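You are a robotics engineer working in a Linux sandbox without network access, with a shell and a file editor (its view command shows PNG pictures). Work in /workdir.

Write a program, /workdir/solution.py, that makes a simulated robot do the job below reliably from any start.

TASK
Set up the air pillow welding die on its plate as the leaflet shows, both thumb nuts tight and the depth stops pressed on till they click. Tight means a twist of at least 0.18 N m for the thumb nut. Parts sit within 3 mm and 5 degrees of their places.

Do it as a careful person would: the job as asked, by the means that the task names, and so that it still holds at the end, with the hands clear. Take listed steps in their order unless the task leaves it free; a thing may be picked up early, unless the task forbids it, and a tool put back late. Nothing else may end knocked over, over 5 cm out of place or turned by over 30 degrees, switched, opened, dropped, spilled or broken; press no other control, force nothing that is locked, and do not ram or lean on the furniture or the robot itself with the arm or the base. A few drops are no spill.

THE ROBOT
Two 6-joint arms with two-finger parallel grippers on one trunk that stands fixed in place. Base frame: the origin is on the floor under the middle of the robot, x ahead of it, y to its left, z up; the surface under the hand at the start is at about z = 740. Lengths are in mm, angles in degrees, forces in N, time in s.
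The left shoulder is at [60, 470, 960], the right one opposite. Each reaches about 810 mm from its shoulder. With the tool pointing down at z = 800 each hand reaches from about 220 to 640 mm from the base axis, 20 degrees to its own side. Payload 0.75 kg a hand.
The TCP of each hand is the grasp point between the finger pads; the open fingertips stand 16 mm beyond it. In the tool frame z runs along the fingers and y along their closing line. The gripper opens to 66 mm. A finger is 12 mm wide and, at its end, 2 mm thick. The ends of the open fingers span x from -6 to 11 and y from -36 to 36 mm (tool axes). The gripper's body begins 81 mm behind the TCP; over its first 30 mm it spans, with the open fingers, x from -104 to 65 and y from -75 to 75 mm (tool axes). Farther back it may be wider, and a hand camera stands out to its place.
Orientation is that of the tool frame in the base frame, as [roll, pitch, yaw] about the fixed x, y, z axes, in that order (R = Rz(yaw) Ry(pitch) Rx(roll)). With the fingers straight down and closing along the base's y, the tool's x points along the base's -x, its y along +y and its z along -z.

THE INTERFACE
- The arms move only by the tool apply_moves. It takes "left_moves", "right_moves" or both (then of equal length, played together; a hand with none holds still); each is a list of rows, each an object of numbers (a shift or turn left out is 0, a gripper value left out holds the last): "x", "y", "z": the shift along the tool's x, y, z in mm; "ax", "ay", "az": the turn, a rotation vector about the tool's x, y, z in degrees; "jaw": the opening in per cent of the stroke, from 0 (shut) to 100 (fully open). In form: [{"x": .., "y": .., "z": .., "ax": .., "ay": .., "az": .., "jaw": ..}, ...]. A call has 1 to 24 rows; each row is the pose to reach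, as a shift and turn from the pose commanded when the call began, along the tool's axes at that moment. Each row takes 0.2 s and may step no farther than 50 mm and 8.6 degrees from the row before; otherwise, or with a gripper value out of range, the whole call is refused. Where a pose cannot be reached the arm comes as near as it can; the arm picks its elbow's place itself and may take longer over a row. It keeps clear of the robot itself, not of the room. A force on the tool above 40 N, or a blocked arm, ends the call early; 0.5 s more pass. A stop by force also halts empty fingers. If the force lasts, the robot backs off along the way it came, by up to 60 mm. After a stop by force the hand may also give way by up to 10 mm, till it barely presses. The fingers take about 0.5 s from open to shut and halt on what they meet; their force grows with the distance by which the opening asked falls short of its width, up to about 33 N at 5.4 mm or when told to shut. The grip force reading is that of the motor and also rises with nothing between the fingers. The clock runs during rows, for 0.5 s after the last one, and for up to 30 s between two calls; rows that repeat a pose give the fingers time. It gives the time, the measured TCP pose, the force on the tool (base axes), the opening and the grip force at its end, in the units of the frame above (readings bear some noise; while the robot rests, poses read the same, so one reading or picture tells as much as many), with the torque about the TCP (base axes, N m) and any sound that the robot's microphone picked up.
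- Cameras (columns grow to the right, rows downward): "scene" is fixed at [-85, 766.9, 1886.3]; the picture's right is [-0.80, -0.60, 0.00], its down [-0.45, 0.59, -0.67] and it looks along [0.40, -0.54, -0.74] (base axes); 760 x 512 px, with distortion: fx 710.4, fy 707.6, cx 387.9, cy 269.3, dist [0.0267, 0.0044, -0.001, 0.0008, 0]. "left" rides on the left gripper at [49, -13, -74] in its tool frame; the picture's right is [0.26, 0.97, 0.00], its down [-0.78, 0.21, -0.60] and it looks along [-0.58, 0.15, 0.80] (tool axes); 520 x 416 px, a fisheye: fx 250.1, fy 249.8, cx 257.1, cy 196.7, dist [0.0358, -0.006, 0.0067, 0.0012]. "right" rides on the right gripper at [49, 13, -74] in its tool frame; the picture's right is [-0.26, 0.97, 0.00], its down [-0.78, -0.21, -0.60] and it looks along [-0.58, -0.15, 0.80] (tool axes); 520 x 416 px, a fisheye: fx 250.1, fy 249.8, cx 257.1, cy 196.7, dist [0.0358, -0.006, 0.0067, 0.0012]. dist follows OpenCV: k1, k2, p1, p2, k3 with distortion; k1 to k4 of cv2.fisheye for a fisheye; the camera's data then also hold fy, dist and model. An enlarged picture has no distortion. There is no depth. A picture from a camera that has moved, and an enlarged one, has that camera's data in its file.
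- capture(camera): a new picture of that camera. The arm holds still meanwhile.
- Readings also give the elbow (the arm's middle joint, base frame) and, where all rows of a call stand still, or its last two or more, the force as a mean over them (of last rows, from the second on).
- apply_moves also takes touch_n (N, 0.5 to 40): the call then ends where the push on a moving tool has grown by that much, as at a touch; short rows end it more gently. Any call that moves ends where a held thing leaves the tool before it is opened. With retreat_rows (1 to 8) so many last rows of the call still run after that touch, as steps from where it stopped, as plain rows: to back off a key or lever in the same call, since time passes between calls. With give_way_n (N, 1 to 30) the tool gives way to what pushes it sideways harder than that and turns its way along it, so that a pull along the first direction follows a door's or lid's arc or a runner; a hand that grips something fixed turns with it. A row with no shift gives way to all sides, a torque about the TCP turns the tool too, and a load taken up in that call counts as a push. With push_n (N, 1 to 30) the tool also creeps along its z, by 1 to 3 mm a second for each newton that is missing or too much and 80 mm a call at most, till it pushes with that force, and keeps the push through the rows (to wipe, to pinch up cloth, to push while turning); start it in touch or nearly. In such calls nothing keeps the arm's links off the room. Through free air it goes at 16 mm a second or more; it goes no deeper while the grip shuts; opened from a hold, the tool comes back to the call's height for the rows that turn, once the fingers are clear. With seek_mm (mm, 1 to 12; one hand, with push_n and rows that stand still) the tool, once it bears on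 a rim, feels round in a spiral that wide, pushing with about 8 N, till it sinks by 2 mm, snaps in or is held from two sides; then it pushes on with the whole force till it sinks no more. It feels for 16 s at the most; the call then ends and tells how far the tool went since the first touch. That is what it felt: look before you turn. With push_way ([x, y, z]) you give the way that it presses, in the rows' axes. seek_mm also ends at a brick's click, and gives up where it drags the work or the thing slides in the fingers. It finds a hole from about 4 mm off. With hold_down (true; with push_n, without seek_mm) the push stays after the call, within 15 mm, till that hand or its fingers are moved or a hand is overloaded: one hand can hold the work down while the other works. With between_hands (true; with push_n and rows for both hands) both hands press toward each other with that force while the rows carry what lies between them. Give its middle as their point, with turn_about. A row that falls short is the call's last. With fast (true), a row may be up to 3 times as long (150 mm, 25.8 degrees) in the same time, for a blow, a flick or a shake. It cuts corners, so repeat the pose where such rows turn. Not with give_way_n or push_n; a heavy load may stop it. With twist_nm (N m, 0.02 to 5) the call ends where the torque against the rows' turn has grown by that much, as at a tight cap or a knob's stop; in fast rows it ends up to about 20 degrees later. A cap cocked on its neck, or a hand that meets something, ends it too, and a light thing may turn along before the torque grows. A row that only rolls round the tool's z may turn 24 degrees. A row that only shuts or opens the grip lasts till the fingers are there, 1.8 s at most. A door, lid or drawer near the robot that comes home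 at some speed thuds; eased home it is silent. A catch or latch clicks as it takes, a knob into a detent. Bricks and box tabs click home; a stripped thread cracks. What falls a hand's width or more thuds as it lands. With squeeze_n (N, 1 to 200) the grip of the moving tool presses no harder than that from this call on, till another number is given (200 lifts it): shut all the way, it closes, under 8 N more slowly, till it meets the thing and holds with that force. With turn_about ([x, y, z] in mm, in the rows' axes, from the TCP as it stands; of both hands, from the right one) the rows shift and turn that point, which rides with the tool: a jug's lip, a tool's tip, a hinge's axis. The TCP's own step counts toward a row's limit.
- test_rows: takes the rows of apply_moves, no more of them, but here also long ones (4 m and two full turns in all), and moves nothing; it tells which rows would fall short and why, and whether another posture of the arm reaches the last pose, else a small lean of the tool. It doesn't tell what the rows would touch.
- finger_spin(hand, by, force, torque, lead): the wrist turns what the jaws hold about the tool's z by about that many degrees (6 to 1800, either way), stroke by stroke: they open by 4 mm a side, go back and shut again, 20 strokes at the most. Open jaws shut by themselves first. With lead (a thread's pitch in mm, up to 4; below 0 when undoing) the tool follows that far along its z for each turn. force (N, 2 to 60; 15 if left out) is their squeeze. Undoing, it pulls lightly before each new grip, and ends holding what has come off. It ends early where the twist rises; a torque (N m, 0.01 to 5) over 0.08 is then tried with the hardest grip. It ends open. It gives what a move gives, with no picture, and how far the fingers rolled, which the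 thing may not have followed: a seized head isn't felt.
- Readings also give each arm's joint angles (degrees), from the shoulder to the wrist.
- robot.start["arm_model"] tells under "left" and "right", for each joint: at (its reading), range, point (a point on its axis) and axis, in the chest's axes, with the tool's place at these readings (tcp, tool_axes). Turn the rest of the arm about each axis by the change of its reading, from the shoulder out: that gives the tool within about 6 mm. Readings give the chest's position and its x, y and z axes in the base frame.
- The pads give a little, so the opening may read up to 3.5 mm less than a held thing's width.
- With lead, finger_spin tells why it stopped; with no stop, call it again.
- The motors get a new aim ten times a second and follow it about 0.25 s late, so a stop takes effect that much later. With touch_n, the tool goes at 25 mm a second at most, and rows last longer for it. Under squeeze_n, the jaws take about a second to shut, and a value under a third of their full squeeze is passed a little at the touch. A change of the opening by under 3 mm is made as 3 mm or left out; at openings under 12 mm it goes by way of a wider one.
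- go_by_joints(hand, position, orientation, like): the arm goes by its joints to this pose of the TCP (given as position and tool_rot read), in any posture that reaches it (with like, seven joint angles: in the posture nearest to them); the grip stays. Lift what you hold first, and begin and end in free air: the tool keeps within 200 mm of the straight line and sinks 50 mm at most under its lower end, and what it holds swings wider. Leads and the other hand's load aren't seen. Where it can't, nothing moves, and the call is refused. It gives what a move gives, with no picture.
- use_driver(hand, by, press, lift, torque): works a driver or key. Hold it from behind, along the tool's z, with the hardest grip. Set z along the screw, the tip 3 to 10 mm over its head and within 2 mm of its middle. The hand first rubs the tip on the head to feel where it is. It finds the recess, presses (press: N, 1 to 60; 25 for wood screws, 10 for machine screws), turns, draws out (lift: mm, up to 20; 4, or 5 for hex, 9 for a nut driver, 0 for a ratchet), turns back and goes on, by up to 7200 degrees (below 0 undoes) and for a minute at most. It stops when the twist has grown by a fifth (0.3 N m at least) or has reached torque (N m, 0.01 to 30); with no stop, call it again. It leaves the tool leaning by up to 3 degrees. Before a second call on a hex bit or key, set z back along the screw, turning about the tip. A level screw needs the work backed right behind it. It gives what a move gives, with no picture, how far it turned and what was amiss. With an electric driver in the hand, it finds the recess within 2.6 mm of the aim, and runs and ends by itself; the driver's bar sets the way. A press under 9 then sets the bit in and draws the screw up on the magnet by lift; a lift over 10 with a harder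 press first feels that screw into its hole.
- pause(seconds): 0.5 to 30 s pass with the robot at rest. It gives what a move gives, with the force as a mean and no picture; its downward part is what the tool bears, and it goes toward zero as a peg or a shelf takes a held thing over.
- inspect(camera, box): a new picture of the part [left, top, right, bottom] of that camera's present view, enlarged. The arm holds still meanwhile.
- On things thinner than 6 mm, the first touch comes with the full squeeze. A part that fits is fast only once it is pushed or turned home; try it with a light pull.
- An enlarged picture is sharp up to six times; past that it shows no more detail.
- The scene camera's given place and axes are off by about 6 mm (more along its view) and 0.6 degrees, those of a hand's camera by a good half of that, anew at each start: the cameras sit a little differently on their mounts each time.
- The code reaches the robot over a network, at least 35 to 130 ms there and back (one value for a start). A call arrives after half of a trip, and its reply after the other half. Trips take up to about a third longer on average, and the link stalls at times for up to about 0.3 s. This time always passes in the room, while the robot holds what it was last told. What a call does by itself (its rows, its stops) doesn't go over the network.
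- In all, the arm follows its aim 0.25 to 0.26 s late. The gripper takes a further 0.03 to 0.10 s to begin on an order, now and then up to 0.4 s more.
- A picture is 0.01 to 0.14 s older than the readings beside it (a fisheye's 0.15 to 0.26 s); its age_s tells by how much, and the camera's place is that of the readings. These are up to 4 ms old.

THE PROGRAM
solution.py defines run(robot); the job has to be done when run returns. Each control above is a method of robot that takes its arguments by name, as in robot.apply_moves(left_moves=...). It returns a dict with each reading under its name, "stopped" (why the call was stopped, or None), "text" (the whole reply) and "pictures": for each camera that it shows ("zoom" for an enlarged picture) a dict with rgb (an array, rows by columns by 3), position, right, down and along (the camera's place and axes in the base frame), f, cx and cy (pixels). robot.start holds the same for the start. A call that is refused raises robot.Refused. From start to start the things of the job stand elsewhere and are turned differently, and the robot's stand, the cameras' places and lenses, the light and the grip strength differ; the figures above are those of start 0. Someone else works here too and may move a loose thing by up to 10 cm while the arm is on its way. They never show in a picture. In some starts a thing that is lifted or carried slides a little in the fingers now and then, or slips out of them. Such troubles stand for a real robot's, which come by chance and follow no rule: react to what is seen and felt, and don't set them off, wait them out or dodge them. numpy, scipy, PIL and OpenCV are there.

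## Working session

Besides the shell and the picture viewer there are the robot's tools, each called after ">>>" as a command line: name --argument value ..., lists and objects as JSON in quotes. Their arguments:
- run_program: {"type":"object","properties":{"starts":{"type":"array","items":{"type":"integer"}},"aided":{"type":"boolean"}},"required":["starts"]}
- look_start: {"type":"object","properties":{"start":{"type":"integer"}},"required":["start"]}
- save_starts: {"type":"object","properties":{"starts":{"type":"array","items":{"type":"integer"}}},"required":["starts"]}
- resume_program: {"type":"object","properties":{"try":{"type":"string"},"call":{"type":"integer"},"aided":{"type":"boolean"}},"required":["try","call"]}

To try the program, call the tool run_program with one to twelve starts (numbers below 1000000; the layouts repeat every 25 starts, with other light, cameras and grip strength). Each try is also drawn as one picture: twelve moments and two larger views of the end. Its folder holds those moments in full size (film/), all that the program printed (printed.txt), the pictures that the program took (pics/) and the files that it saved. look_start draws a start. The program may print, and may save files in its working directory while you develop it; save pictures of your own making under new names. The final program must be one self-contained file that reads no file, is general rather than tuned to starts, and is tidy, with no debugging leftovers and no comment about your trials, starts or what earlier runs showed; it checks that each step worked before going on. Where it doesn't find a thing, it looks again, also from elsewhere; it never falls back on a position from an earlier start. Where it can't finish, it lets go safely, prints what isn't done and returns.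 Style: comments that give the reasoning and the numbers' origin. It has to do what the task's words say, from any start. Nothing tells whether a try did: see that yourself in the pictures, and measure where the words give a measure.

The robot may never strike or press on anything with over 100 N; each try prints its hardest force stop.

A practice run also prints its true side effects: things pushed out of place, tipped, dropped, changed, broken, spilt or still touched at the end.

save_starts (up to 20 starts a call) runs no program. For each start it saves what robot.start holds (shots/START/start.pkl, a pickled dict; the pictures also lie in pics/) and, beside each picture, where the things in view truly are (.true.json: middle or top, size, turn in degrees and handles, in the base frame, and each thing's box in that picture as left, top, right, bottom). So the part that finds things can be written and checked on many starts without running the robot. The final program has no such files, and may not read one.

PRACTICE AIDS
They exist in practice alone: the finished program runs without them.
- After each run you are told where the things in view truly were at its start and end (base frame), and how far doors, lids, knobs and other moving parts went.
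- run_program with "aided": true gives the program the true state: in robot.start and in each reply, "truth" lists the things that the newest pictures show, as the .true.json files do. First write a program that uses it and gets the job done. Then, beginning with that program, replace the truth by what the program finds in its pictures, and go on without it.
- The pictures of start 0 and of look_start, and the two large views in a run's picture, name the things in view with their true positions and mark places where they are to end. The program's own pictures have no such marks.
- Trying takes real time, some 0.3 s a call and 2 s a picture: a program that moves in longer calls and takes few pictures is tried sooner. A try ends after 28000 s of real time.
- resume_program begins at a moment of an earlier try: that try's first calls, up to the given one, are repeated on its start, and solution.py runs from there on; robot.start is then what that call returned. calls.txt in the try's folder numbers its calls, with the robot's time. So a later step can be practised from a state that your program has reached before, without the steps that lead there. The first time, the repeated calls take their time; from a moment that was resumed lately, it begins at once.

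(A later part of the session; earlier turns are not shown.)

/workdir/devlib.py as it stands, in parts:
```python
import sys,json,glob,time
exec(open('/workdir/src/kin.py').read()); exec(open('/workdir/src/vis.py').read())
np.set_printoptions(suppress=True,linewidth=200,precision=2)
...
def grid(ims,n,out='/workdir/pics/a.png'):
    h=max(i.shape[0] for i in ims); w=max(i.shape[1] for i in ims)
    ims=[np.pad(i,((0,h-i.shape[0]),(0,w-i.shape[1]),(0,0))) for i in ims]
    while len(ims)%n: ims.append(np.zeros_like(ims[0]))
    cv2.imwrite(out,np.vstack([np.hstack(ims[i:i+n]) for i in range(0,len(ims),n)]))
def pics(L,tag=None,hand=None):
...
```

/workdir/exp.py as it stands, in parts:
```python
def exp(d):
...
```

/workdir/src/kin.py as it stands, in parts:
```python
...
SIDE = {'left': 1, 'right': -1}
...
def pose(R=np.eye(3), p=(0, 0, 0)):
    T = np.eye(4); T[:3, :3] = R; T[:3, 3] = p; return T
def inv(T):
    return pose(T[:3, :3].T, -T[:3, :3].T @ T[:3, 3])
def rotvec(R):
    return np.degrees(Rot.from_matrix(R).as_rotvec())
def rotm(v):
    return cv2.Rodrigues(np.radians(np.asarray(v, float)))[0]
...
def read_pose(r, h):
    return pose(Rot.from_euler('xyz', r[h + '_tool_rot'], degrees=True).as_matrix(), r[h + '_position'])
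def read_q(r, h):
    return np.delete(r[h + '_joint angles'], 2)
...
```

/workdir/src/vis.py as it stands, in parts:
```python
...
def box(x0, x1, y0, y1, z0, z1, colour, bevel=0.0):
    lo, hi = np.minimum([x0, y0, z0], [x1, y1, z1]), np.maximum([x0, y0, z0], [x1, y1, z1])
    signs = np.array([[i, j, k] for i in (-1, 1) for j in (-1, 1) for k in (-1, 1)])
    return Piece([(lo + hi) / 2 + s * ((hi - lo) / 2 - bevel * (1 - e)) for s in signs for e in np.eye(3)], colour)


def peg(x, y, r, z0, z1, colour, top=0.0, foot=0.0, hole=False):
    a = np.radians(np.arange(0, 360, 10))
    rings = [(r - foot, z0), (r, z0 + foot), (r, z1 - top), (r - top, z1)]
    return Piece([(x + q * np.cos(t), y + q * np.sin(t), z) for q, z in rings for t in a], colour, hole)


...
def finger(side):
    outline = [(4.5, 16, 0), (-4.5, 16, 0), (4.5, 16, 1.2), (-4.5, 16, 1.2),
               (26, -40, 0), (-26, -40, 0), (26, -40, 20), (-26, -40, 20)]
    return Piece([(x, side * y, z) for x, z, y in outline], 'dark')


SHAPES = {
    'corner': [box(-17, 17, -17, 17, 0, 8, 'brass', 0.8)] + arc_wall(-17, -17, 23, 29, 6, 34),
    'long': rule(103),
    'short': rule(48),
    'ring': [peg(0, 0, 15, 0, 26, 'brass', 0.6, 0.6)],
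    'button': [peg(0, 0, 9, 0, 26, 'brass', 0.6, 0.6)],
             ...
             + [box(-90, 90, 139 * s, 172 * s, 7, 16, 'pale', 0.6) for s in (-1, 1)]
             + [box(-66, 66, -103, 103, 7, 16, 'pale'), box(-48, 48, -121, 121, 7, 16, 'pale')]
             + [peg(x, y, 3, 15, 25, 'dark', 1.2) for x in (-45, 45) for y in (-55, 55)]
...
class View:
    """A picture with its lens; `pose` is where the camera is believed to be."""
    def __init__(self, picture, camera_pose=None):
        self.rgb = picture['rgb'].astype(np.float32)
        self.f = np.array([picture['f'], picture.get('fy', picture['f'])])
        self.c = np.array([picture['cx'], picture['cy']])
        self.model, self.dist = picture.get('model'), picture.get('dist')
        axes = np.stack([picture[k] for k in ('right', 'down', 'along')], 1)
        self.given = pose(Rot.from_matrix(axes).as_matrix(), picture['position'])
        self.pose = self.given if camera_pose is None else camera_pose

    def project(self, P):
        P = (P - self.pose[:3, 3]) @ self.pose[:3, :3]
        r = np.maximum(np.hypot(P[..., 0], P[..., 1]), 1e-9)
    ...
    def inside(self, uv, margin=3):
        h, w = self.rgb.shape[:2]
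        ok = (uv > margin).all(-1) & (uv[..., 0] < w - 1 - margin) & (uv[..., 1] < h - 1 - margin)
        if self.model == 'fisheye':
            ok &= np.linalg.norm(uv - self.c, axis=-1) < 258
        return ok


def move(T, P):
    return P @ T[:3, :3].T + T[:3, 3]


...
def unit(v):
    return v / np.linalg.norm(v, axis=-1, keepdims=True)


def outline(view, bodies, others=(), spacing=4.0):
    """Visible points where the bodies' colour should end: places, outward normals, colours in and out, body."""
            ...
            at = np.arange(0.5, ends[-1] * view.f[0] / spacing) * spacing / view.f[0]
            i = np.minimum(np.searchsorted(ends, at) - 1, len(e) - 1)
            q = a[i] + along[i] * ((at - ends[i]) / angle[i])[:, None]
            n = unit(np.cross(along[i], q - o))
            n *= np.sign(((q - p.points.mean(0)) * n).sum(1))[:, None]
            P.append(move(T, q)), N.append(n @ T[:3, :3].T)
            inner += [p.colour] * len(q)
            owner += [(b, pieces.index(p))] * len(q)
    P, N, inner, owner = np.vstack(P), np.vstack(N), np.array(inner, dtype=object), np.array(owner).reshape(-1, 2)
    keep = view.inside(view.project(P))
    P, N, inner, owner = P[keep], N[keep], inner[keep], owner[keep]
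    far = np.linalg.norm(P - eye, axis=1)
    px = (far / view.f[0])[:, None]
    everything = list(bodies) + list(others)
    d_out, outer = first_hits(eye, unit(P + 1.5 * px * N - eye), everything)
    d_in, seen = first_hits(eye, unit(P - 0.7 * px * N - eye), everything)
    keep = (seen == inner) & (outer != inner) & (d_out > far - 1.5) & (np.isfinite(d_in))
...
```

View /workdir/start0/pics/000_scene.png

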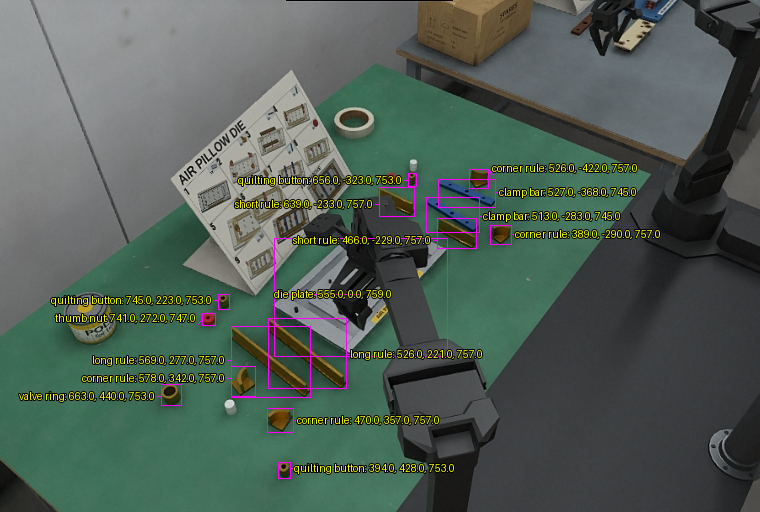

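```bash
cd /workdir; cat > t1.py <<'E'
exec(open('devlib.py').read())
ims=[]
for s,idx in ((0,(0,1,2)),(3,(0,3,6)),(16,(4,5,7))):
    L=pickle.load(open(f'runs/008_start{s}/log.pkl','rb'))
    P=pics(L,'plate','left')
    for i in idx: ims.append(P[i][1]['rgb'][:,:,::-1])
grid(ims,3)
print(json.dumps(json.load(open(glob.glob('shots/0/pics/*scene.true.json')[0])))[:2500])
E
python t1.py
```

```text
{"time_s": 0.0, "things": [{"name": "die plate", "centre": [555.0, 0.0, 759.0], "size": [344.0, 200.0, 39.0], "yaw": -90.0, "tilt": 0, "foot_top_z": [740.0, 779.0], "box": [274, 238, 447, 356]}, {"name": "corner rule", "centre": [470.0, 357.0, 757.0], "size": [34.0, 34.0, 34.0], "yaw": -83.0, "tilt": 0, "foot_top_z": [740.0, 774.0], "box": [267, 408, 293, 432]}, {"name": "corner rule", "centre": [578.0, 342.0, 757.0], "size": [34.0, 34.0, 34.0], "yaw": -13.0, "tilt": 0, "foot_top_z": [740.0, 774.0], "box": [231, 366, 255, 396]}, {"name": "corner rule", "centre": [389.0, -290.0, 757.0], "size": [34.0, 34.0, 34.0], "yaw": -99.0, "tilt": 0, "foot_top_z": [740.0, 774.0], "box": [490, 225, 511, 244]}, {"name": "corner rule", "centre": [526.0, -422.0, 757.0], "size": [34.0, 34.0, 34.0], "yaw": 62.0, "tilt": 0, "foot_top_z": [740.0, 774.0], "box": [469, 169, 488, 188]}, {"name": "long rule", "centre": [526.0, 221.0, 757.0], "size": [206.0, 16.0, 34.0], "yaw": -5.0, "tilt": 0, "foot_top_z": [740.0, 774.0], "box": [268, 318, 346, 388]}, {"name": "short rule", "centre": [466.0, -229.0, 757.0], "size": [96.0, 16.0, 34.0], "yaw": -1.0, "tilt": 0, "foot_top_z": [740.0, 774.0], "box": [437, 218, 476, 248]}, {"name": "clamp bar", "centre": [513.0, -283.0, 745.0], "size": [20.0, 142.0, 10.0], "yaw": -97.0, "tilt": 0, "foot_top_z": [740.0, 750.0], "box": [426, 197, 479, 232]}, {"name": "long rule",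 "centre": [569.0, 277.0, 757.0], "size": [206.0, 16.0, 34.0], "yaw": -4.0, "tilt": 0, "foot_top_z": [740.0, 774.0], "box": [231, 326, 310, 397]}, {"name": "short rule", "centre": [639.0, -233.0, 757.0], "size": [96.0, 16.0, 34.0], "yaw": 1.0, "tilt": 0, "foot_top_z": [740.0, 774.0], "box": [379, 187, 414, 216]}, {"name": "clamp bar", "centre": [527.0, -368.0, 745.0], "size": [20.0, 142.0, 10.0], "yaw": -86.0, "tilt": 0, "foot_top_z": [740.0, 750.0], "box": [438, 179, 495, 207]}, {"name": "valve ring", "centre": [663.0, 440.0, 753.0], "size": [30.0, 30.0, 26.0], "yaw": -81.0, "tilt": 0, "foot_top_z": [740.0, 766.0], "box": [161, 384, 181, 405]}, {"name": "quilting button", "centre": [394.0, 428.0, 753.0], "size": [18.0, 18.0, 26.0], "yaw": -82.0, "tilt": 0, "foot_top_z": [740.0, 766.0], "box": [278, 462, 290, 478]}, {"name": "quilting button", "centre": [745.0, 223.0, 753.0], "size": [18.0, 18.0, 26.0], "yaw": -77.0, "tilt": 0, "foot_top_z": [740.0, 766.0], "box": [218, 294, 229, 309]}, {"name": "quilting button", "centre": [656.0, -323.0, 753.0], "size": [18.0, 18.0, 26.0], "yaw
```

View /workdir/pics/a.png

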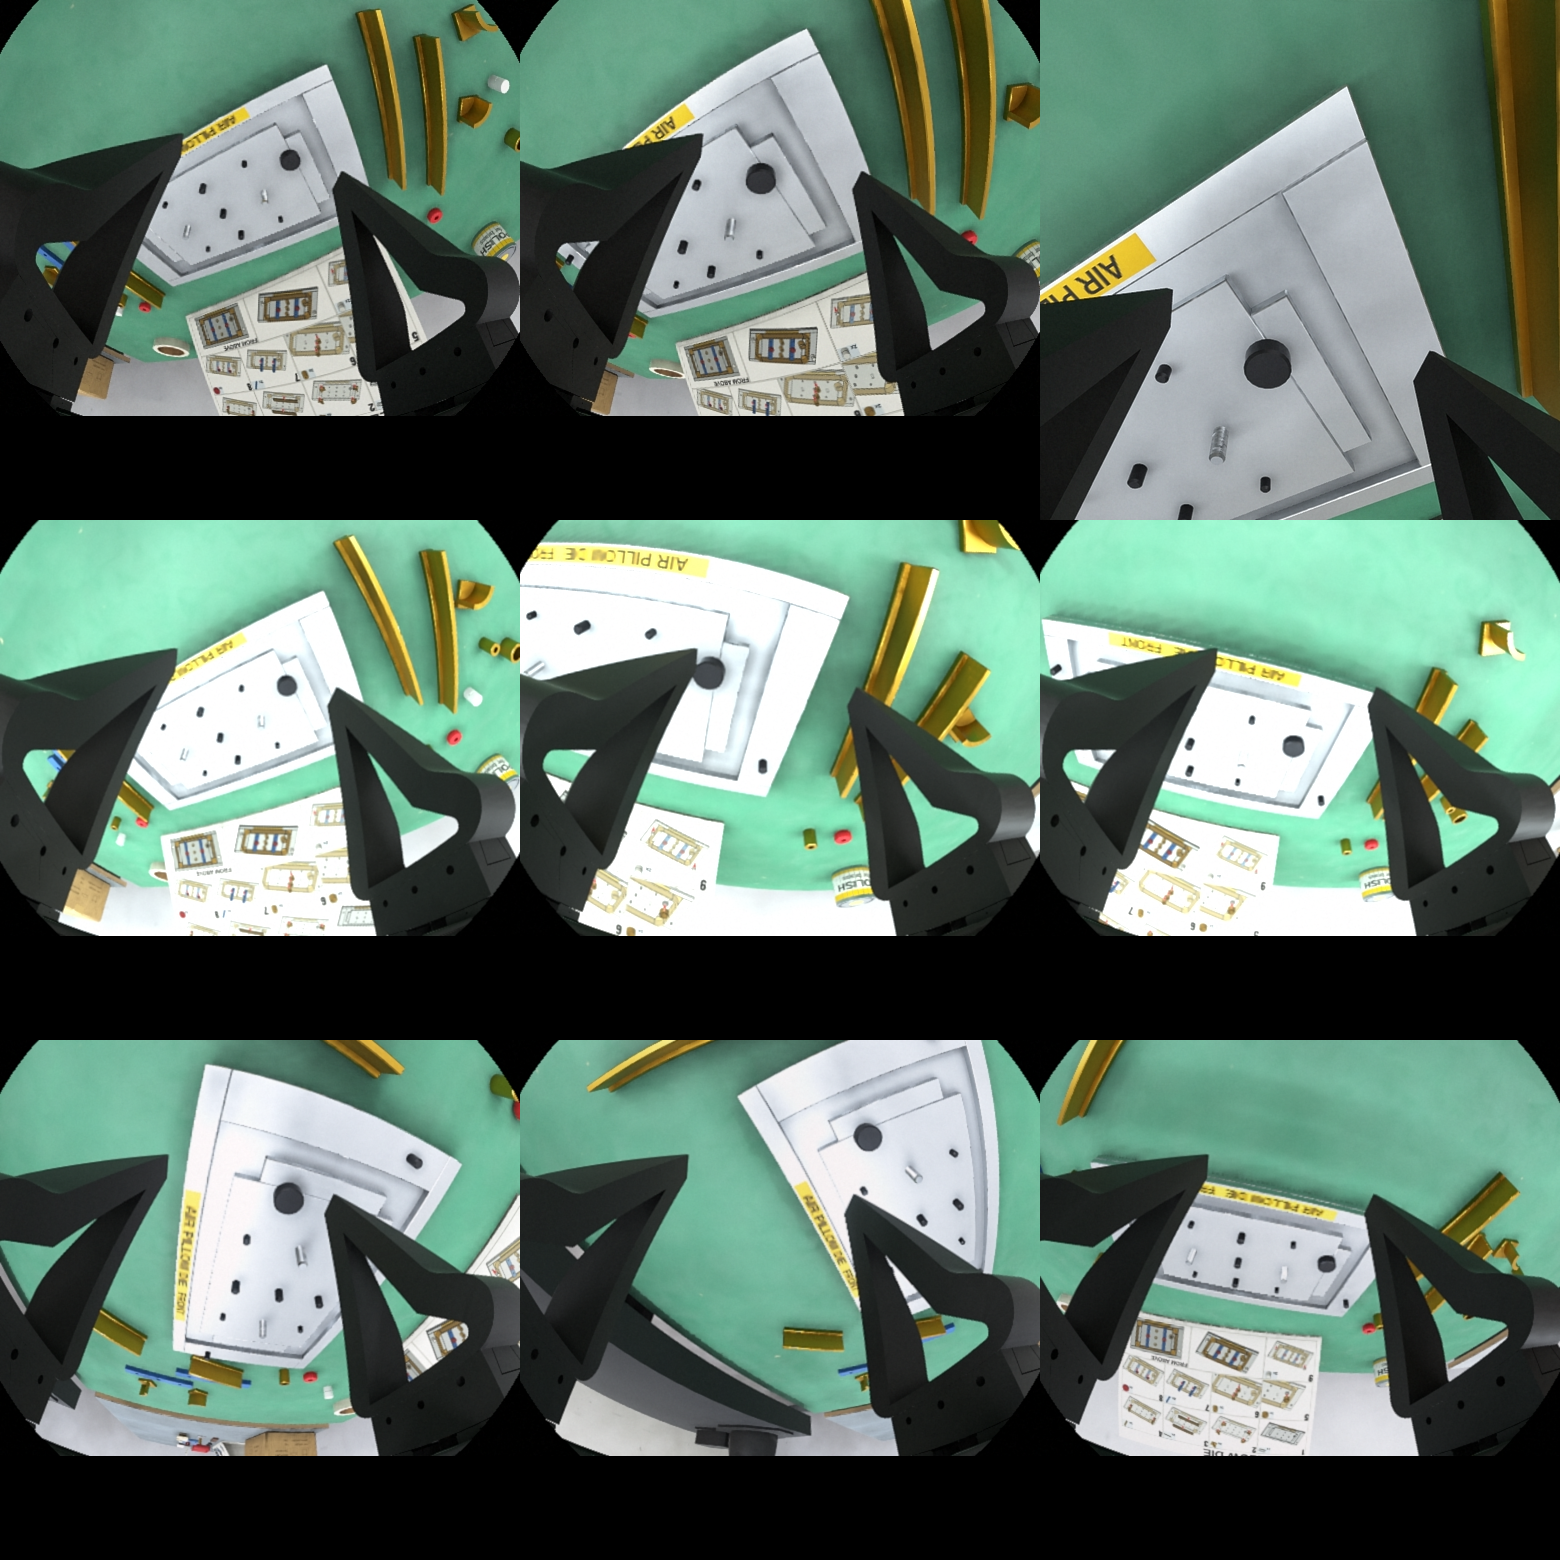

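```bash
cd /workdir; cat >> src/vis.py <<'E'


def table_colour(rgb):
    """Mean colour of the green mat, which serves as the reference for white balance and brightness."""
    c = rgb[::4, ::4].reshape(-1, 3).astype(float)
    mat = c[(c[:, 0] < 0.78 * c[:, 1]) & (c[:, 2] < 1.02 * c[:, 1]) & (c[:, 2] > 0.65 * c[:, 1]) & (c[:, 1] > 50)]
    return np.median(mat, axis=0) if len(mat) > 50 else None


def likeness(c):
    """How much each white-balanced colour (the mat reads 0.6, 1, 0.85) looks like each material, 0 to 1."""
    r, g, b = c[..., 0] + 0.02, c[..., 1] + 0.02, c[..., 2] + 0.02
    v, rg, bg = np.maximum(np.maximum(r, g), b), np.log(r / g), np.log(b / g)
    step = lambda x, at, width: expit((x - at) / width)
    lit = step(v, 0.3, 0.05)
    red = step(rg, 0.6, 0.08) * step(bg, -0.6, 0.1)
    blue = step(bg, 0.28, 0.05) * step(-rg, 0.3, 0.06)
    brass = step(-bg, 0.4, 0.06) * step(rg, -0.4, 0.06) * (1 - red) * step(v, 0.12, 0.02)
    rest = (1 - red) * (1 - blue) * (1 - brass)
    green = rest * step(-rg, 0.27, 0.05)
    return {'red': red, 'blue': blue, 'brass': brass, 'green': green * step(v, 0.2, 0.04),
            'pale': (rest - green) * step(v, 0.45, 0.08), 'dark': (rest - green * lit) * step(-v, -0.55, 0.08)}


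def find_edges(view, P, N, inner, outer, span):
    """Searches `span` px along each outline normal for the step from the inner to the outer colour."""
    uv = view.project(P)
    t = unit(view.project(P + 0.1 * np.cross(N, unit(P - view.pose[:3, 3]))) - uv)
    n = np.stack([t[:, 1], -t[:, 0]], 1)
    n *= np.sign((n * (view.project(P + 0.1 * N) - uv)).sum(1))[:, None]
    s = np.arange(-span - 3, span + 3.1, 0.5)
    line = uv[:, None] + n[:, None] * s[:, None]
    c = sum(view.at(line + k * t[:, None]) for k in (-1, 0, 1)) / 3 * view.gain
    like = likeness(c)
    is_in, is_out = np.zeros(c.shape[:2]), np.zeros(c.shape[:2])
    for name, m in like.items():
        is_in[inner == name], is_out[outer == name] = m[inner == name], m[outer == name]
    slope = np.linalg.norm(c[:, 2:] - c[:, :-2], axis=2)[:, 4:-4]
    fits = np.clip(is_in[:, 1:-9] - is_in[:, 9:-1], 0, 1) * (0.3 + 0.7 * is_out[:, 9:-1]) * view.inside(line[:, 5:-5])
    s = s[5:-5]
    score = fits * np.sqrt(slope) * np.exp(-0.5 * (s / span) ** 2)
    i = 1 + np.argmax(score[:, 1:-1], axis=1)
    k = np.arange(len(P))
    # The centre of the colour slope around the best step gives the edge to a fraction of a pixel.
    j = np.clip(i[:, None] + np.arange(-3, 4), 0, len(s) - 1)
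    w = slope[k[:, None], j] ** 3 + 1e-12
    at = (w * s[j]).sum(1) / w.sum(1)
    return uv + n * at[:, None], n, fits[k, i] > 0.2


def twist(T):
    return np.r_[T[:3, 3], rotvec(T[:3, :3])]


def untwist(x):
    return pose(rotm(x[3:]), x[:3])


class Fit:
    """Pose of a rigid thing, with its covariance (own axes; mm, degrees) and the share of its outline found."""
    def __init__(self, T, cov, share, count):
        self.T, self.cov, self.share, self.count = T, cov, share, count


def fit_pose(views, group, T0, sigma, others=(), spans=(12, 6, 3, 2), start=None):
    """Fits a group of (pieces, offset) to the pictures, beginning at T0, which is trusted to `sigma`."""
    T = T0 if start is None else start
    prior = np.diag(1 / np.square(sigma)) if np.ndim(sigma) == 1 else np.linalg.inv(sigma)
    H, res, total = prior, np.zeros(0), 0
    for span in spans:
        seen, total = [], 0
        for view in views:
            P, N, inner, outer, owner = outline(view, [(p, T @ o) for p, o in group], others)
            total += len(P)
            if len(P):
                uv, n, ok = find_edges(view, P, N, inner, outer, span * view.zoom ** 0.7)
                seen.append((view, move(inv(T), P[ok]), uv[ok], n[ok]))
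        if sum(len(s[1]) for s in seen) < 6:
            return Fit(T, np.linalg.inv(prior), 0.0, 0)
        for scale in (span / 2, span / 3, span / 4, span / 5):
            J, res, w = [], [], []
            for view, Q, uv, n in seen:
                at = view.project(move(T, Q))
                g = np.stack([((view.project(move(T, Q + 0.05 * e)) - at) * n).sum(1) / 0.05 for e in np.eye(3)], 1)
                J.append(np.hstack([g, np.radians(np.cross(Q, g))]))
                res.append(((at - uv) * n).sum(1))
                w.append(1 / (1 + (res[-1] / (scale * view.zoom ** 0.7)) ** 2) ** 2)
            J, res, w = np.vstack(J), np.concatenate(res), np.concatenate(w)
            # Neighbouring points share their errors, so each counts as if it were good to 1 px only.
            H = J.T @ (w[:, None] * J) + prior
            T = T @ untwist(-np.linalg.solve(H, J.T @ (w * res) + prior @ twist(inv(T0) @ T)))
    good = int((w > 0.15).sum())
    fit = Fit(T, np.linalg.inv(H), good / total, good)
    fit.seen, fit.res, fit.w = seen, res, w
    return fit
E
python - <<'E'
s=open('/workdir/src/vis.py').read()
s=s.replace("""        self.pose = self.given if camera_pose is None else camera_pose
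""","""        self.pose = self.given if camera_pose is None else camera_pose
        self.zoom = self.f[0] / 250
        self.gain = np.float32([0.6, 1, 0.85] / (table_colour(self.rgb) if mat is None else mat))
""").replace("def __init__(self, picture, camera_pose=None):","def __init__(self, picture, camera_pose=None, mat=None):")
s=s.replace("""             + [box(-66, 66,""","""             + [box(100 * s, 100.1 * s, -172, 172, 0, 15.6, 'green') for s in (-1, 1)]
             + [box(-100, 100, 172 * s, 172.1 * s, 0, 15.6, 'green') for s in (-1, 1)]
             + [box(-66, 66,""")
s=s.replace("    P, N, inner, owner = np.vstack(P)","    if not P:\n        return [np.zeros(0)] * 5\n    P, N, inner, owner = np.vstack(P)")
open('/workdir/src/vis.py','w').write(s)
E
cat >> devlib.py <<'E'
def fingers_at(T,width):
    return [([finger(s)],T@pose(p=(0,s*width/2,0))) for s in (-1,1)]
def show(fit,k=0,sc=2):
    view,Q,uv,n=fit.seen[k]
    im=cv2.resize(np.clip(view.rgb[:,:,::-1],0,255).astype(np.uint8),None,fx=sc,fy=sc,interpolation=cv2.INTER_CUBIC)
    at=view.project(move(fit.T,Q)); r=((at-uv)*n).sum(1)
    for a,u,e in zip(at,uv,r):
        cv2.circle(im,tuple(np.round(((a+.5)*sc-.5)*8).astype(int)),8,(0,255,255) if abs(e)<0.7 else (0,0,255),-1,cv2.LINE_AA,3)
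    return im
E
cat > t2.py <<'E'
exec(open('devlib.py').read())
ims=[]; out={}
for s in (0,3,16):
  L=pickle.load(open(f'runs/008_start{s}/log.pkl','rb'))
  for h in SIDE:
    for k,(hh,p,r,i) in enumerate(pics(L,'plate',h)):
        v=View(p); T0=pose(p=(555,0,740)); t=time.time()
        f=fit_pose([v],[(SHAPES['plate'],np.eye(4))],T0,[10,10,10,3,3,3],fingers_at(read_pose(r,h),r[h+'_width']),spans=(25,16,10,6,3,2))
        E=T0@inv(f.T)  # true = E @ read
        Tt=read_pose(r,h); e=E@Tt
        if s==0 or h=='left': print(s,h,k,'%.2f %d'%(f.share,f.count),'dp',e[:3,3]-Tt[:3,3],'dR',rotvec(E[:3,:3]),'sd',np.sqrt(np.diag(f.cov))[[0,2,3]],'%.2f'%(time.time()-t))
        if h=='left' and k in(1,2,7) and f.count: ims.append(show(f,0,1))
grid(ims,3)
E
python t2.py
```

```text
0 left 0 0.91 140 dp [-1.75 -4.97 -3.7 ] dR [ 1.19 -2.35  1.87] sd [0.32 0.64 0.18] 0.08
0 left 1 0.71 185 dp [-1.91 -4.06 -3.48] dR [ 1.33 -1.96  1.55] sd [0.17 0.35 0.13] 0.09
0 left 2 0.91 162 dp [-2.34 -2.99 -4.64] dR [ 0.7  -2.14  1.38] sd [0.11 0.46 0.26] 0.08
0 left 3 0.78 151 dp [-1.46 -4.86 -4.81] dR [ 0.91 -2.15  1.36] sd [0.17 0.76 0.35] 0.08
0 left 4 0.83 299 dp [-1.39 -2.29 -4.51] dR [ 1.19 -2.4   1.44] sd [0.11 0.25 0.09] 0.11
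0 left 5 0.86 193 dp [ 0.03 -2.02 -4.31] dR [ 1.1  -2.56  1.48] sd [0.15 0.48 0.2 ] 0.09
0 left 6 0.81 175 dp [-1.52 -6.12 -5.44] dR [ 0.67 -2.44  1.42] sd [0.28 0.28 0.16] 0.09
0 left 7 0.86 137 dp [-1.84 -6.86 -3.96] dR [-0.14 -2.42  1.13] sd [0.54 0.46 0.2 ] 0.08
0 left 8 0.70 203 dp [-3.54 -6.79 -3.75] dR [ 0.27 -1.67  1.14] sd [0.11 0.26 0.07] 0.10
0 left 9 0.79 141 dp [-1.62 -1.21 -4.59] dR [ 1.84 -2.42  1.59] sd [0.24 0.58 0.18] 0.08
0 left 10 0.88 115 dp [-1.68 -2.15 -3.31] dR [ 1.65 -1.65  1.16] sd [0.74 0.95 0.18] 0.07
0 left 11 0.87 192 dp [-1.34 -6.54 -3.66] dR [ 0.23 -1.32  1.  ] sd [0.12 0.19 0.12] 0.09
0 left 12 0.85 231 dp [-0.45 -6.45 -3.02] dR [ 0.3  -1.18  1.03] sd [0.06 0.14 0.07] 0.11
0 left 13 0.69 194 dp [-2.05 -5.67 -4.15] dR [ 0.14 -1.11  0.92] sd [0.12 0.14 0.08] 0.17
0 left 14 0.82 158 dp [-3.16 -5.01 -6.94] dR [ 1.01 -0.17  0.8 ] sd [0.09 0.4  0.16] 0.13
0 left 15 0.96 140 dp [ 0.96 -4.49 -5.23] dR [ 0.91 -1.41  1.38] sd [0.24 0.45 0.2 ] 0.07
0 left 16 0.79 157 dp [ 1.2  -4.13 -2.2 ] dR [ 0.13 -2.37  0.83] sd [0.14 0.2  0.09] 0.08
0 right 0 0.78 132 dp [ 2.   -3.7   1.14] dR [-2.58  0.33 -0.67] sd [0.32 0.64 0.22] 0.07
0 right 1 0.61 166 dp [ 1.86 -4.06  1.08] dR [-2.49  1.   -0.35] sd [0.18 0.49 0.13] 0.09
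0 right 2 0.88 160 dp [ 1.48 -4.34  0.82] dR [-2.72  0.95 -0.3 ] sd [0.11 0.53 0.27] 0.08
0 right 3 0.78 163 dp [-0.67 -2.82 -0.45] dR [-2.41  0.29 -0.32] sd [0.17 0.51 0.21] 0.08
0 right 4 0.82 273 dp [ 2.28 -4.55 -1.45] dR [-2.53  0.13 -0.34] sd [0.12 0.27 0.09] 0.10
0 right 5 0.89 185 dp [ 3.92 -3.28 -0.93] dR [-2.62  0.1  -0.32] sd [0.17 0.54 0.2 ] 0.08
0 right 6 0.80 158 dp [-0.05 -4.07 -2.6 ] dR [-2.31 -0.57 -0.25] sd [0.35 0.41 0.15] 0.09
0 right 7 0.87 134 dp [ 0.83 -3.86 -2.43] dR [-1.9  -0.9  -0.34] sd [0.5  0.45 0.19] 0.11
0 right 8 0.81 192 dp [ 0.1  -2.82 -3.75] dR [-1.91  0.79 -0.  ] sd [0.1  0.24 0.08] 0.11
0 right 9 0.84 138 dp [ 1.55 -3.17 -1.5 ] dR [-2.53  0.34 -0.41] sd [0.22 0.52 0.15] 0.11
0 right 10 0.86 118 dp [-0.12 -3.29 -2.49] dR [-2.11  0.91  0.29] sd [0.66 1.   0.18] 0.10
0 right 11 0.84 184 dp [-2.26  2.01 -4.89] dR [-2.02  0.33  0.32] sd [0.13 0.19 0.13] 0.12
0 right 12 0.92 216 dp [-1.63  2.45 -4.1 ] dR [-2.12  0.57  0.32] sd [0.07 0.12 0.07] 0.11
0 right 13 0.72 205 dp [-3.15  2.8  -5.24] dR [-1.86  0.54  0.52] sd [0.12 0.14 0.07] 0.15
0 right 14 0.87 162 dp [-5.7   2.04 -3.88] dR [-1.2   1.03  1.36] sd [0.09 0.39 0.15] 0.12
0 right 15 0.92 110 dp [-1.12 -0.24 -3.48] dR [-2.11  0.47  0.08] sd [0.42 0.77 0.36] 0.10
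0 right 16 0.84 151 dp [ 3.48 -0.35 -0.69] dR [-2.39 -0.18 -0.36] sd [0.14 0.23 0.14] 0.11
3 left 0 0.79 130 dp [ 1.47  2.95 -1.88] dR [0.63 1.07 2.53] sd [0.34 0.76 0.2 ] 0.08
3 left 1 0.59 172 dp [ 0.92  3.32 -2.78] dR [0.5  0.93 2.45] sd [0.18 0.38 0.12] 0.09
3 left 2 0.79 207 dp [-0.21 11.57 -6.05] dR [-4.98  0.69  2.28] sd [0.09 1.01 0.52] 0.08
3 left 3 0.82 208 dp [-0.16  4.28 -2.43] dR [0.14 0.94 2.37] sd [0.14 0.66 0.34] 0.08
3 left 4 0.67 237 dp [ 1.43  2.7  -3.91] dR [0.47 0.89 2.51] sd [0.13 0.29 0.1 ] 0.12
3 left 5 0.80 175 dp [ 1.25  1.98 -3.58] dR [0.7  1.05 2.48] sd [0.17 0.53 0.22] 0.12
3 left 6 0.75 147 dp [ 0.7   5.46 -3.93] dR [0.4  0.42 2.28] sd [0.38 0.44 0.16] 0.11
3 left 7 0.80 119 dp [ 1.43  6.27 -3.77] dR [0.13 0.39 2.24] sd [0.61 0.56 0.22] 0.12
3 left 8 0.68 191 dp [ 1.07  3.25 -4.28] dR [-0.35  1.44  2.17] sd [0.09 0.24 0.08] 0.14
3 left 9 0.68 118 dp [ 2.08  0.83 -5.66] dR [0.17 0.98 2.37] sd [0.35 0.68 0.2 ] 0.12
3 left 10 0.81 106 dp [ 1.29  2.11 -3.  ] dR [-0.01  1.33  2.28] sd [0.81 1.06 0.18] 0.10
3 left 11 0.76 170 dp [-2.61  1.11 -5.48] dR [-0.07  1.3   1.8 ] sd [0.14 0.19 0.14] 0.14
3 left 12 0.80 218 dp [-0.93  0.22 -4.39] dR [0.21 1.72 1.74] sd [0.06 0.12 0.07] 0.16
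3 left 13 0.66 191 dp [-1.32  0.08 -4.58] dR [-0.03  1.81  1.52] sd [0.14 0.16 0.08] 0.16
3 left 14 0.79 146 dp [-1.53  0.52 -2.45] dR [-0.39  2.16  1.32] sd [0.09 0.36 0.17] 0.12
3 left 15 0.91 130 dp [-1.42  1.63 -4.15] dR [0.46 1.26 2.16] sd [0.29 0.53 0.23] 0.10
3 left 16 0.72 144 dp [ 0.52  2.   -3.93] dR [0.24 0.85 2.56] sd [0.16 0.22 0.11] 0.11
16 left 0 0.79 136 dp [ 6.32 -2.01 -3.14] dR [-0.89  0.49  0.39] sd [0.29 0.65 0.19] 0.11
16 left 1 0.69 196 dp [ 6.6  -1.09 -3.35] dR [-0.98  0.29  0.41] sd [0.11 0.31 0.11] 0.13
16 left 2 0.81 188 dp [ 6.45  0.12 -3.47] dR [-1.74  0.5   0.35] sd [0.1  0.62 0.35] 0.12
16 left 3 0.88 204 dp [ 4.53  4.63 -2.76] dR [-1.12  0.49  0.36] sd [0.13 0.35 0.13] 0.11
16 left 4 0.82 289 dp [ 4.29 -6.38 -3.22] dR [-0.99  0.38  0.39] sd [0.12 0.25 0.09] 0.14
16 left 5 0.88 163 dp [-1.82 -9.24 -3.71] dR [-0.87  0.47  0.47] sd [0.16 0.44 0.22] 0.09
16 left 6 0.72 151 dp [ 4.32  4.86 -4.38] dR [-0.96  0.44  0.28] sd [0.36 0.4  0.16] 0.09
16 left 7 0.71 112 dp [ 4.2   5.45 -3.51] dR [-0.78  0.7   0.14] sd [0.78 0.71 0.23] 0.10
16 left 8 0.72 191 dp [7.7  0.42 0.16] dR [-0.98  0.41  0.52] sd [0.09 0.21 0.08] 0.10
16 left 9 0.71 133 dp [ 4.77 -6.69 -3.47] dR [-1.16  0.07  0.27] sd [0.28 0.64 0.18] 0.08
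16 left 10 0.84 113 dp [ 6.91 -3.73 -1.08] dR [-0.99 -0.18  0.75] sd [0.73 0.95 0.17] 0.07
16 left 11 0.81 182 dp [-7.2  1.8 -5.2] dR [-0.78 -0.14  0.62] sd [0.13 0.2  0.12] 0.09
16 left 12 0.83 231 dp [-6.43  1.72 -4.65] dR [-0.69 -0.04  0.63] sd [0.06 0.13 0.07] 0.10
16 left 13 0.72 215 dp [-5.81  2.99 -5.53] dR [-0.85 -0.04  0.77] sd [0.12 0.13 0.07] 0.10
16 left 14 0.85 159 dp [-2.5   5.89 -4.36] dR [-1.08  0.01  1.35] sd [0.09 0.34 0.15] 0.08
16 left 15 0.86 123 dp [-6.38  4.76 -3.61] dR [-1.1   0.11  0.62] sd [0.29 0.59 0.25] 0.07
16 left 16 0.68 121 dp [-7.13 -5.29 -4.99] dR [-0.79  0.19  0.28] sd [0.2  0.26 0.12] 0.08
```

View /workdir/pics/a.png

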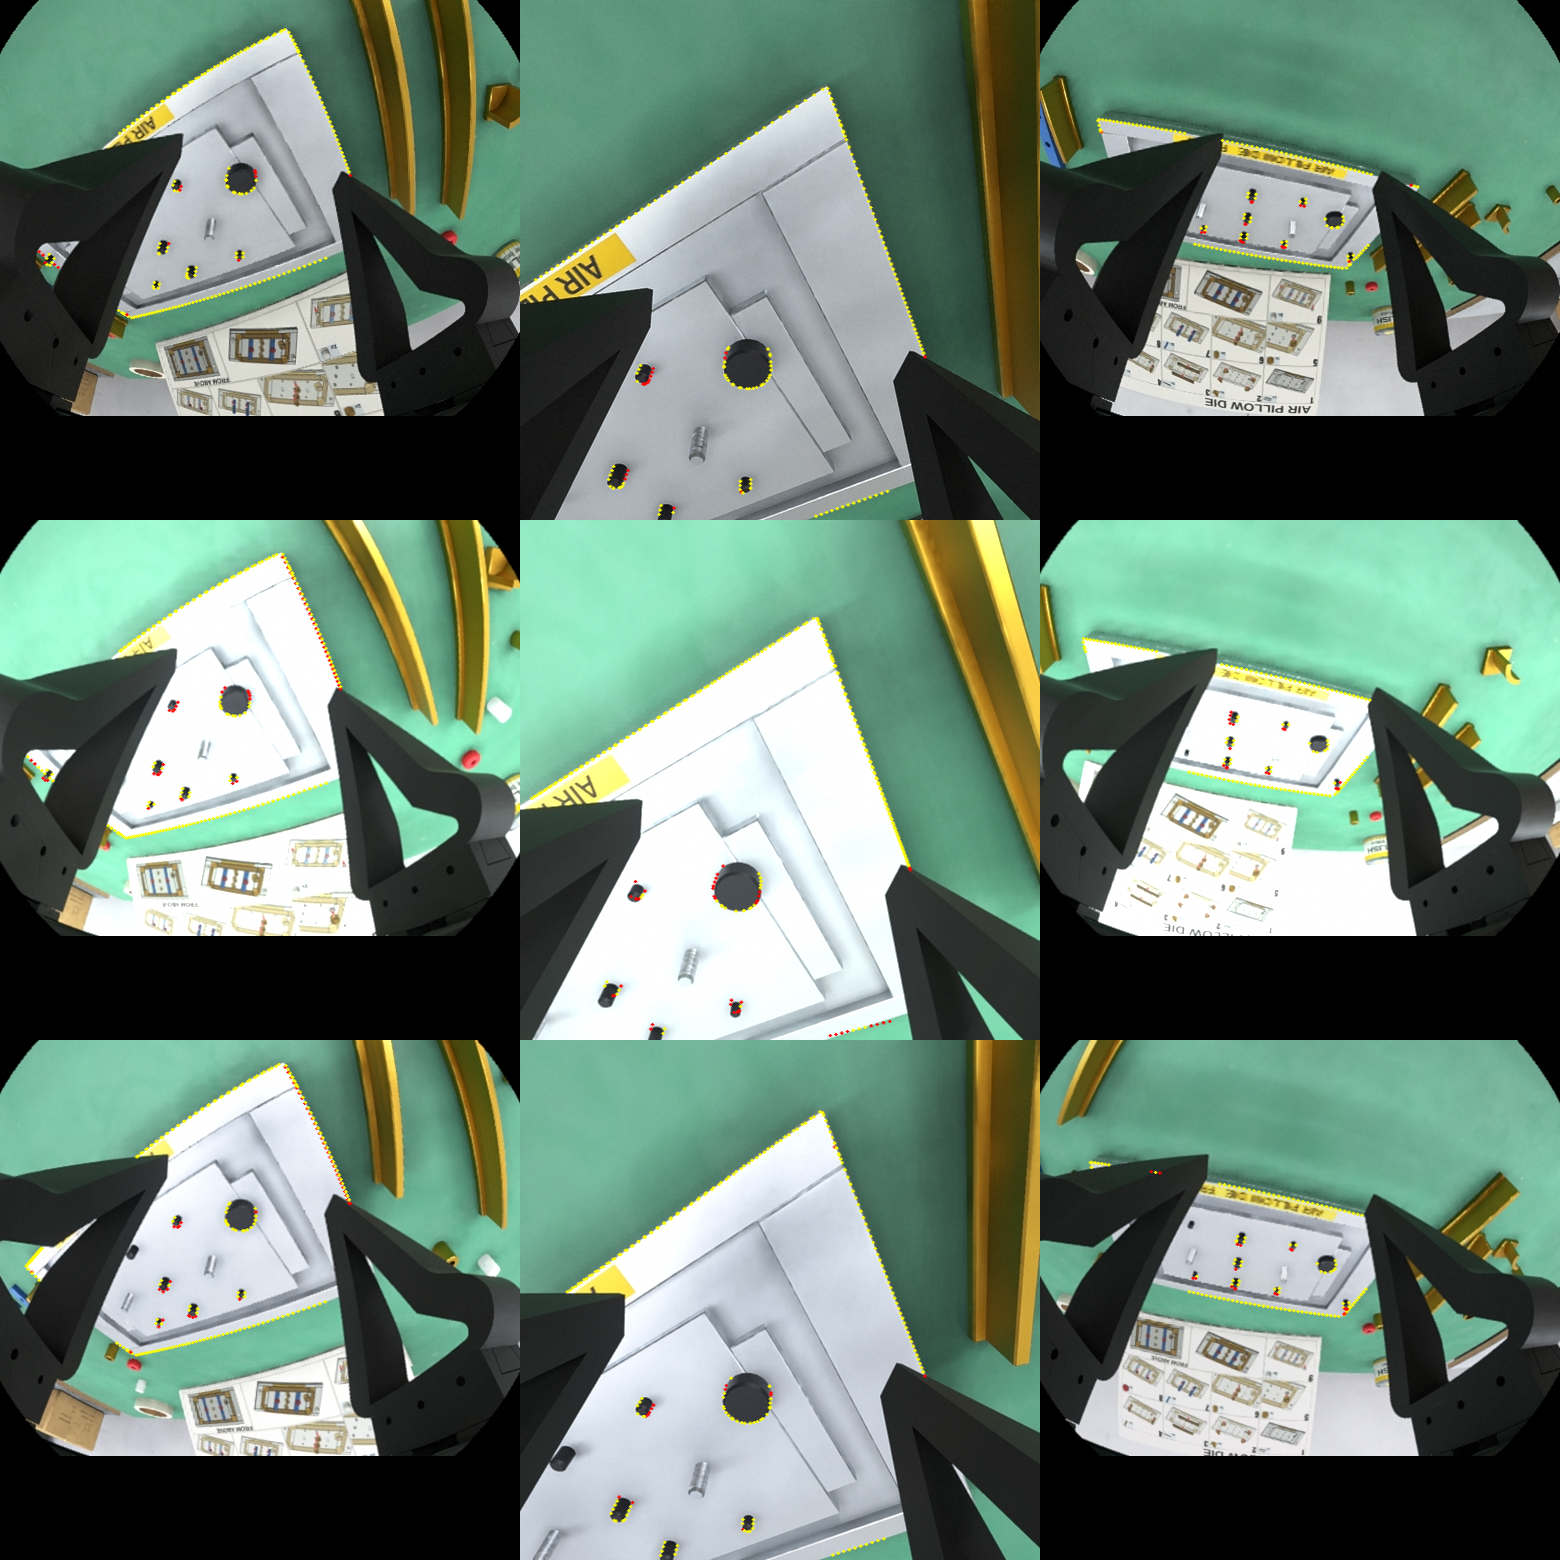

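```bash
cd /workdir; cat > t3.py <<'E'
exec(open('devlib.py').read())
par=dict(hx=100,hy=172,bx=45,by=55,br=3,bh=25,qx=42,qr=4,qh=29,sx=50,sy=156,sr=4,sh=29,ox=-26,oy=99,orad=10.5,oh=26)
def plate(p):
    return ([box(-p['hx'], p['hx'], -p['hy'], p['hy'], 0, 16, 'pale')]
      + [box(p['hx']* s, (p['hx']+.1) * s, -172, 172, 0, 15.6, 'green') for s in (-1, 1)]
      + [box(-100, 100, p['hy'] * s, (p['hy']+.1) * s, 0, 15.6, 'green') for s in (-1, 1)]
      + [peg(x*p['bx'], y*p['by'], p['br'], 15, p['bh'], 'dark', CH) for x in (-1, 1) for y in (-1, 1)]
      + [peg(x*p['qx'], 0, p['qr'], 15, p['qh'], 'dark', CH) for x in (-1, 0, 1)]
      + [peg(p['sx'] * s, p['sy'] * s, p['sr'], 15, p['sh'], 'dark', CH) for s in (-1, 1)]
      + [peg(p['ox'], p['oy'], p['orad'], 15, p['oh'], 'dark', CH)]+ [peg(0, y, 4, 15, 39, 'pale', 1.2) for y in (-55, 55)])
CH=float(sys.argv[1])
keys=list(par)
data=[]
for s in (0,3,16):
  L=pickle.load(open(f'runs/008_start{s}/log.pkl','rb'))
  for h in SIDE:
    for k,(hh,p,r,i) in enumerate(pics(L,'plate',h)):
        v=View(p); T0=pose(p=(555,0,740)); F=fingers_at(read_pose(r,h),r[h+'_width'])
        f=fit_pose([v],[(SHAPES['plate'],np.eye(4))],T0,[10,10,10,3,3,3],F,spans=(25,16,10,6,3,2))
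        if v.zoom<1.1: data.append(dict(s=s,h=h,v=v,T=f.T,F=F,b=0,r=r))
for it in range(5):
    PL=plate(par); A=np.zeros((len(keys),)*2); B=np.zeros(len(keys)); st=[]; allr=[]
    for d in data:
        v,T=d['v'],d['T']
        P,N,inner,outer,own=outline(v,[(PL,T)],d['F'],2)
        uv,n,ok=find_edges(v,P,N,inner,outer,2.5)
        ok&=((inner=='dark')&(outer=='pale'))|((inner=='pale')&(outer=='green'))|((inner=='green')&(outer=='pale'))
        Q=move(inv(T),P[ok]); uv,n,own,inner=uv[ok],n[ok],own[ok,1],inner[ok]
        at=v.project(move(T,Q))
        g=np.stack([((v.project(move(T,Q+0.05*e))-at)*n).sum(1)/0.05 for e in np.eye(3)],1)
        sg=np.where(inner=='pale',1.,-1.)
        Jb=np.stack([sg*(inner=='dark'),sg*(inner!='dark')],1)
        res=((at-uv)*n).sum(1)+Jb@(np.zeros(2)+d['b'])
        J=np.hstack([g,np.radians(np.cross(Q,g)),Jb])
        G=np.zeros((len(Q),len(keys))); ix=keys.index
        for j,(q,gg,o) in enumerate(zip(Q,g,own)):
            if o<5:
                if abs(q[0])>par['hx']-.3: G[j,ix('hx')]=gg[0]*np.sign(q[0])
                else: G[j,ix('hy')]=gg[1]*np.sign(q[1])
                continue
            c=PL[o].middle; rad=unit(q[:2]-c[:2]); t='b' if o<9 else 'q' if o<12 else 's' if o<14 else 'o'
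            sx,sy=(np.sign(np.round(c[0],1)),np.sign(c[1])) if t!='o' else (1,1)
            G[j,ix(t+'x')]=gg[0]*sx
            if t!='q': G[j,ix(t+'y')]=gg[1]*sy
            G[j,ix('orad' if t=='o' else t+'r')]=gg[:2]@rad
            if q[2]>par[t+'h']-CH-.1: G[j,ix(t+'h')]=gg[2]
        w=1/(1+(res/(1.0 if it<2 else .5))**2)**2
        H=J.T@(w[:,None]*J)+1e-3*np.eye(8); C=J.T@(w[:,None]*G); Hi=np.linalg.inv(H); e=J.T@(w*res)
        A+=G.T@(w[:,None]*G)-C.T@Hi@C; B+=G.T@(w*res)-C.T@Hi@e; st.append((Hi,C,e)); allr.append(res)
    A[keys.index('by'),keys.index('by')]+=1e6
    dx=-np.linalg.solve(A+1e-3*np.eye(len(keys)),B)
    for k,x in zip(keys,dx): par[k]+=x
    for d,(Hi,C,e) in zip(data,st):
        x=-Hi@(e+C@dx); d['T']=d['T']@untwist(x[:6]); d['b']=d['b']+x[6:]; d['cov']=Hi[:6,:6]
    print(it,'mad',np.median(np.abs(np.concatenate(allr))))
print({k:round(float(x),2) for k,x in par.items()}); print(np.sqrt(np.diag(np.linalg.inv(A)))*.3)
for s in (0,3,16):
    for h in SIDE: b=np.array([d['b'] for d in data if d['s']==s and d['h']==h]); print(s,h,b.mean(0),b.std(0))
pickle.dump([dict(s=d['s'],h=d['h'],T=d['T'],cov=d['cov'],cam=d['v'].given,q=read_q(d['r'],d['h']),tcp=read_pose(d['r'],d['h'])) for d in data],open('cal.pkl','wb'))
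E
python t3.py 1.2; python t3.py 0.4|tail -9
```

```text
0 mad 0.2788011813449276
1 mad 0.08912189132250559
2 mad 0.08682602363053987
3 mad 0.08528544892385331
4 mad 0.08488163776607709
{'hx': 99.68, 'hy': 171.76, 'bx': 45.03, 'by': 55.0, 'br': 2.95, 'bh': 23.78, 'qx': 42.06, 'qr': 3.97, 'qh': 27.86, 'sx': 50.03, 'sy': 156.07, 'sr': 3.96, 'sh': 27.96, 'ox': -26.02, 'oy': 99.06, 'orad': 10.55, 'oh': 25.97}
[0.03 0.03 0.01 0.   0.02 0.03 0.01 0.02 0.03 0.02 0.03 0.02 0.04 0.01 0.02 0.02 0.04]
0 left [ 0.28 -0.18] [0.04 0.25]
0 right [ 0.24 -0.21] [0.04 0.19]
3 left [0.52 0.14] [0.08 0.37]
3 right [ 0.27 -0.19] [0.05 0.32]
16 left [ 0.37 -0.12] [0.05 0.29]
16 right [ 0.29 -0.15] [0.02 0.18]
4 mad 0.08550445489628658
{'hx': 99.69, 'hy': 171.78, 'bx': 45.03, 'by': 55.0, 'br': 2.91, 'bh': 23.03, 'qx': 42.06, 'qr': 3.92, 'qh': 27.1, 'sx': 50.03, 'sy': 156.07, 'sr': 3.92, 'sh': 27.21, 'ox': -26.02, 'oy': 99.06, 'orad': 10.51, 'oh': 25.2}
[0.03 0.03 0.01 0.   0.02 0.03 0.01 0.02 0.03 0.02 0.03 0.02 0.04 0.01 0.02 0.02 0.04]
0 left [ 0.23 -0.2 ] [0.03 0.24]
0 right [ 0.19 -0.23] [0.05 0.18]
3 left [0.47 0.12] [0.08 0.37]
3 right [ 0.23 -0.21] [0.05 0.32]
16 left [ 0.32 -0.14] [0.04 0.3 ]
16 right [ 0.24 -0.16] [0.03 0.18]
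```

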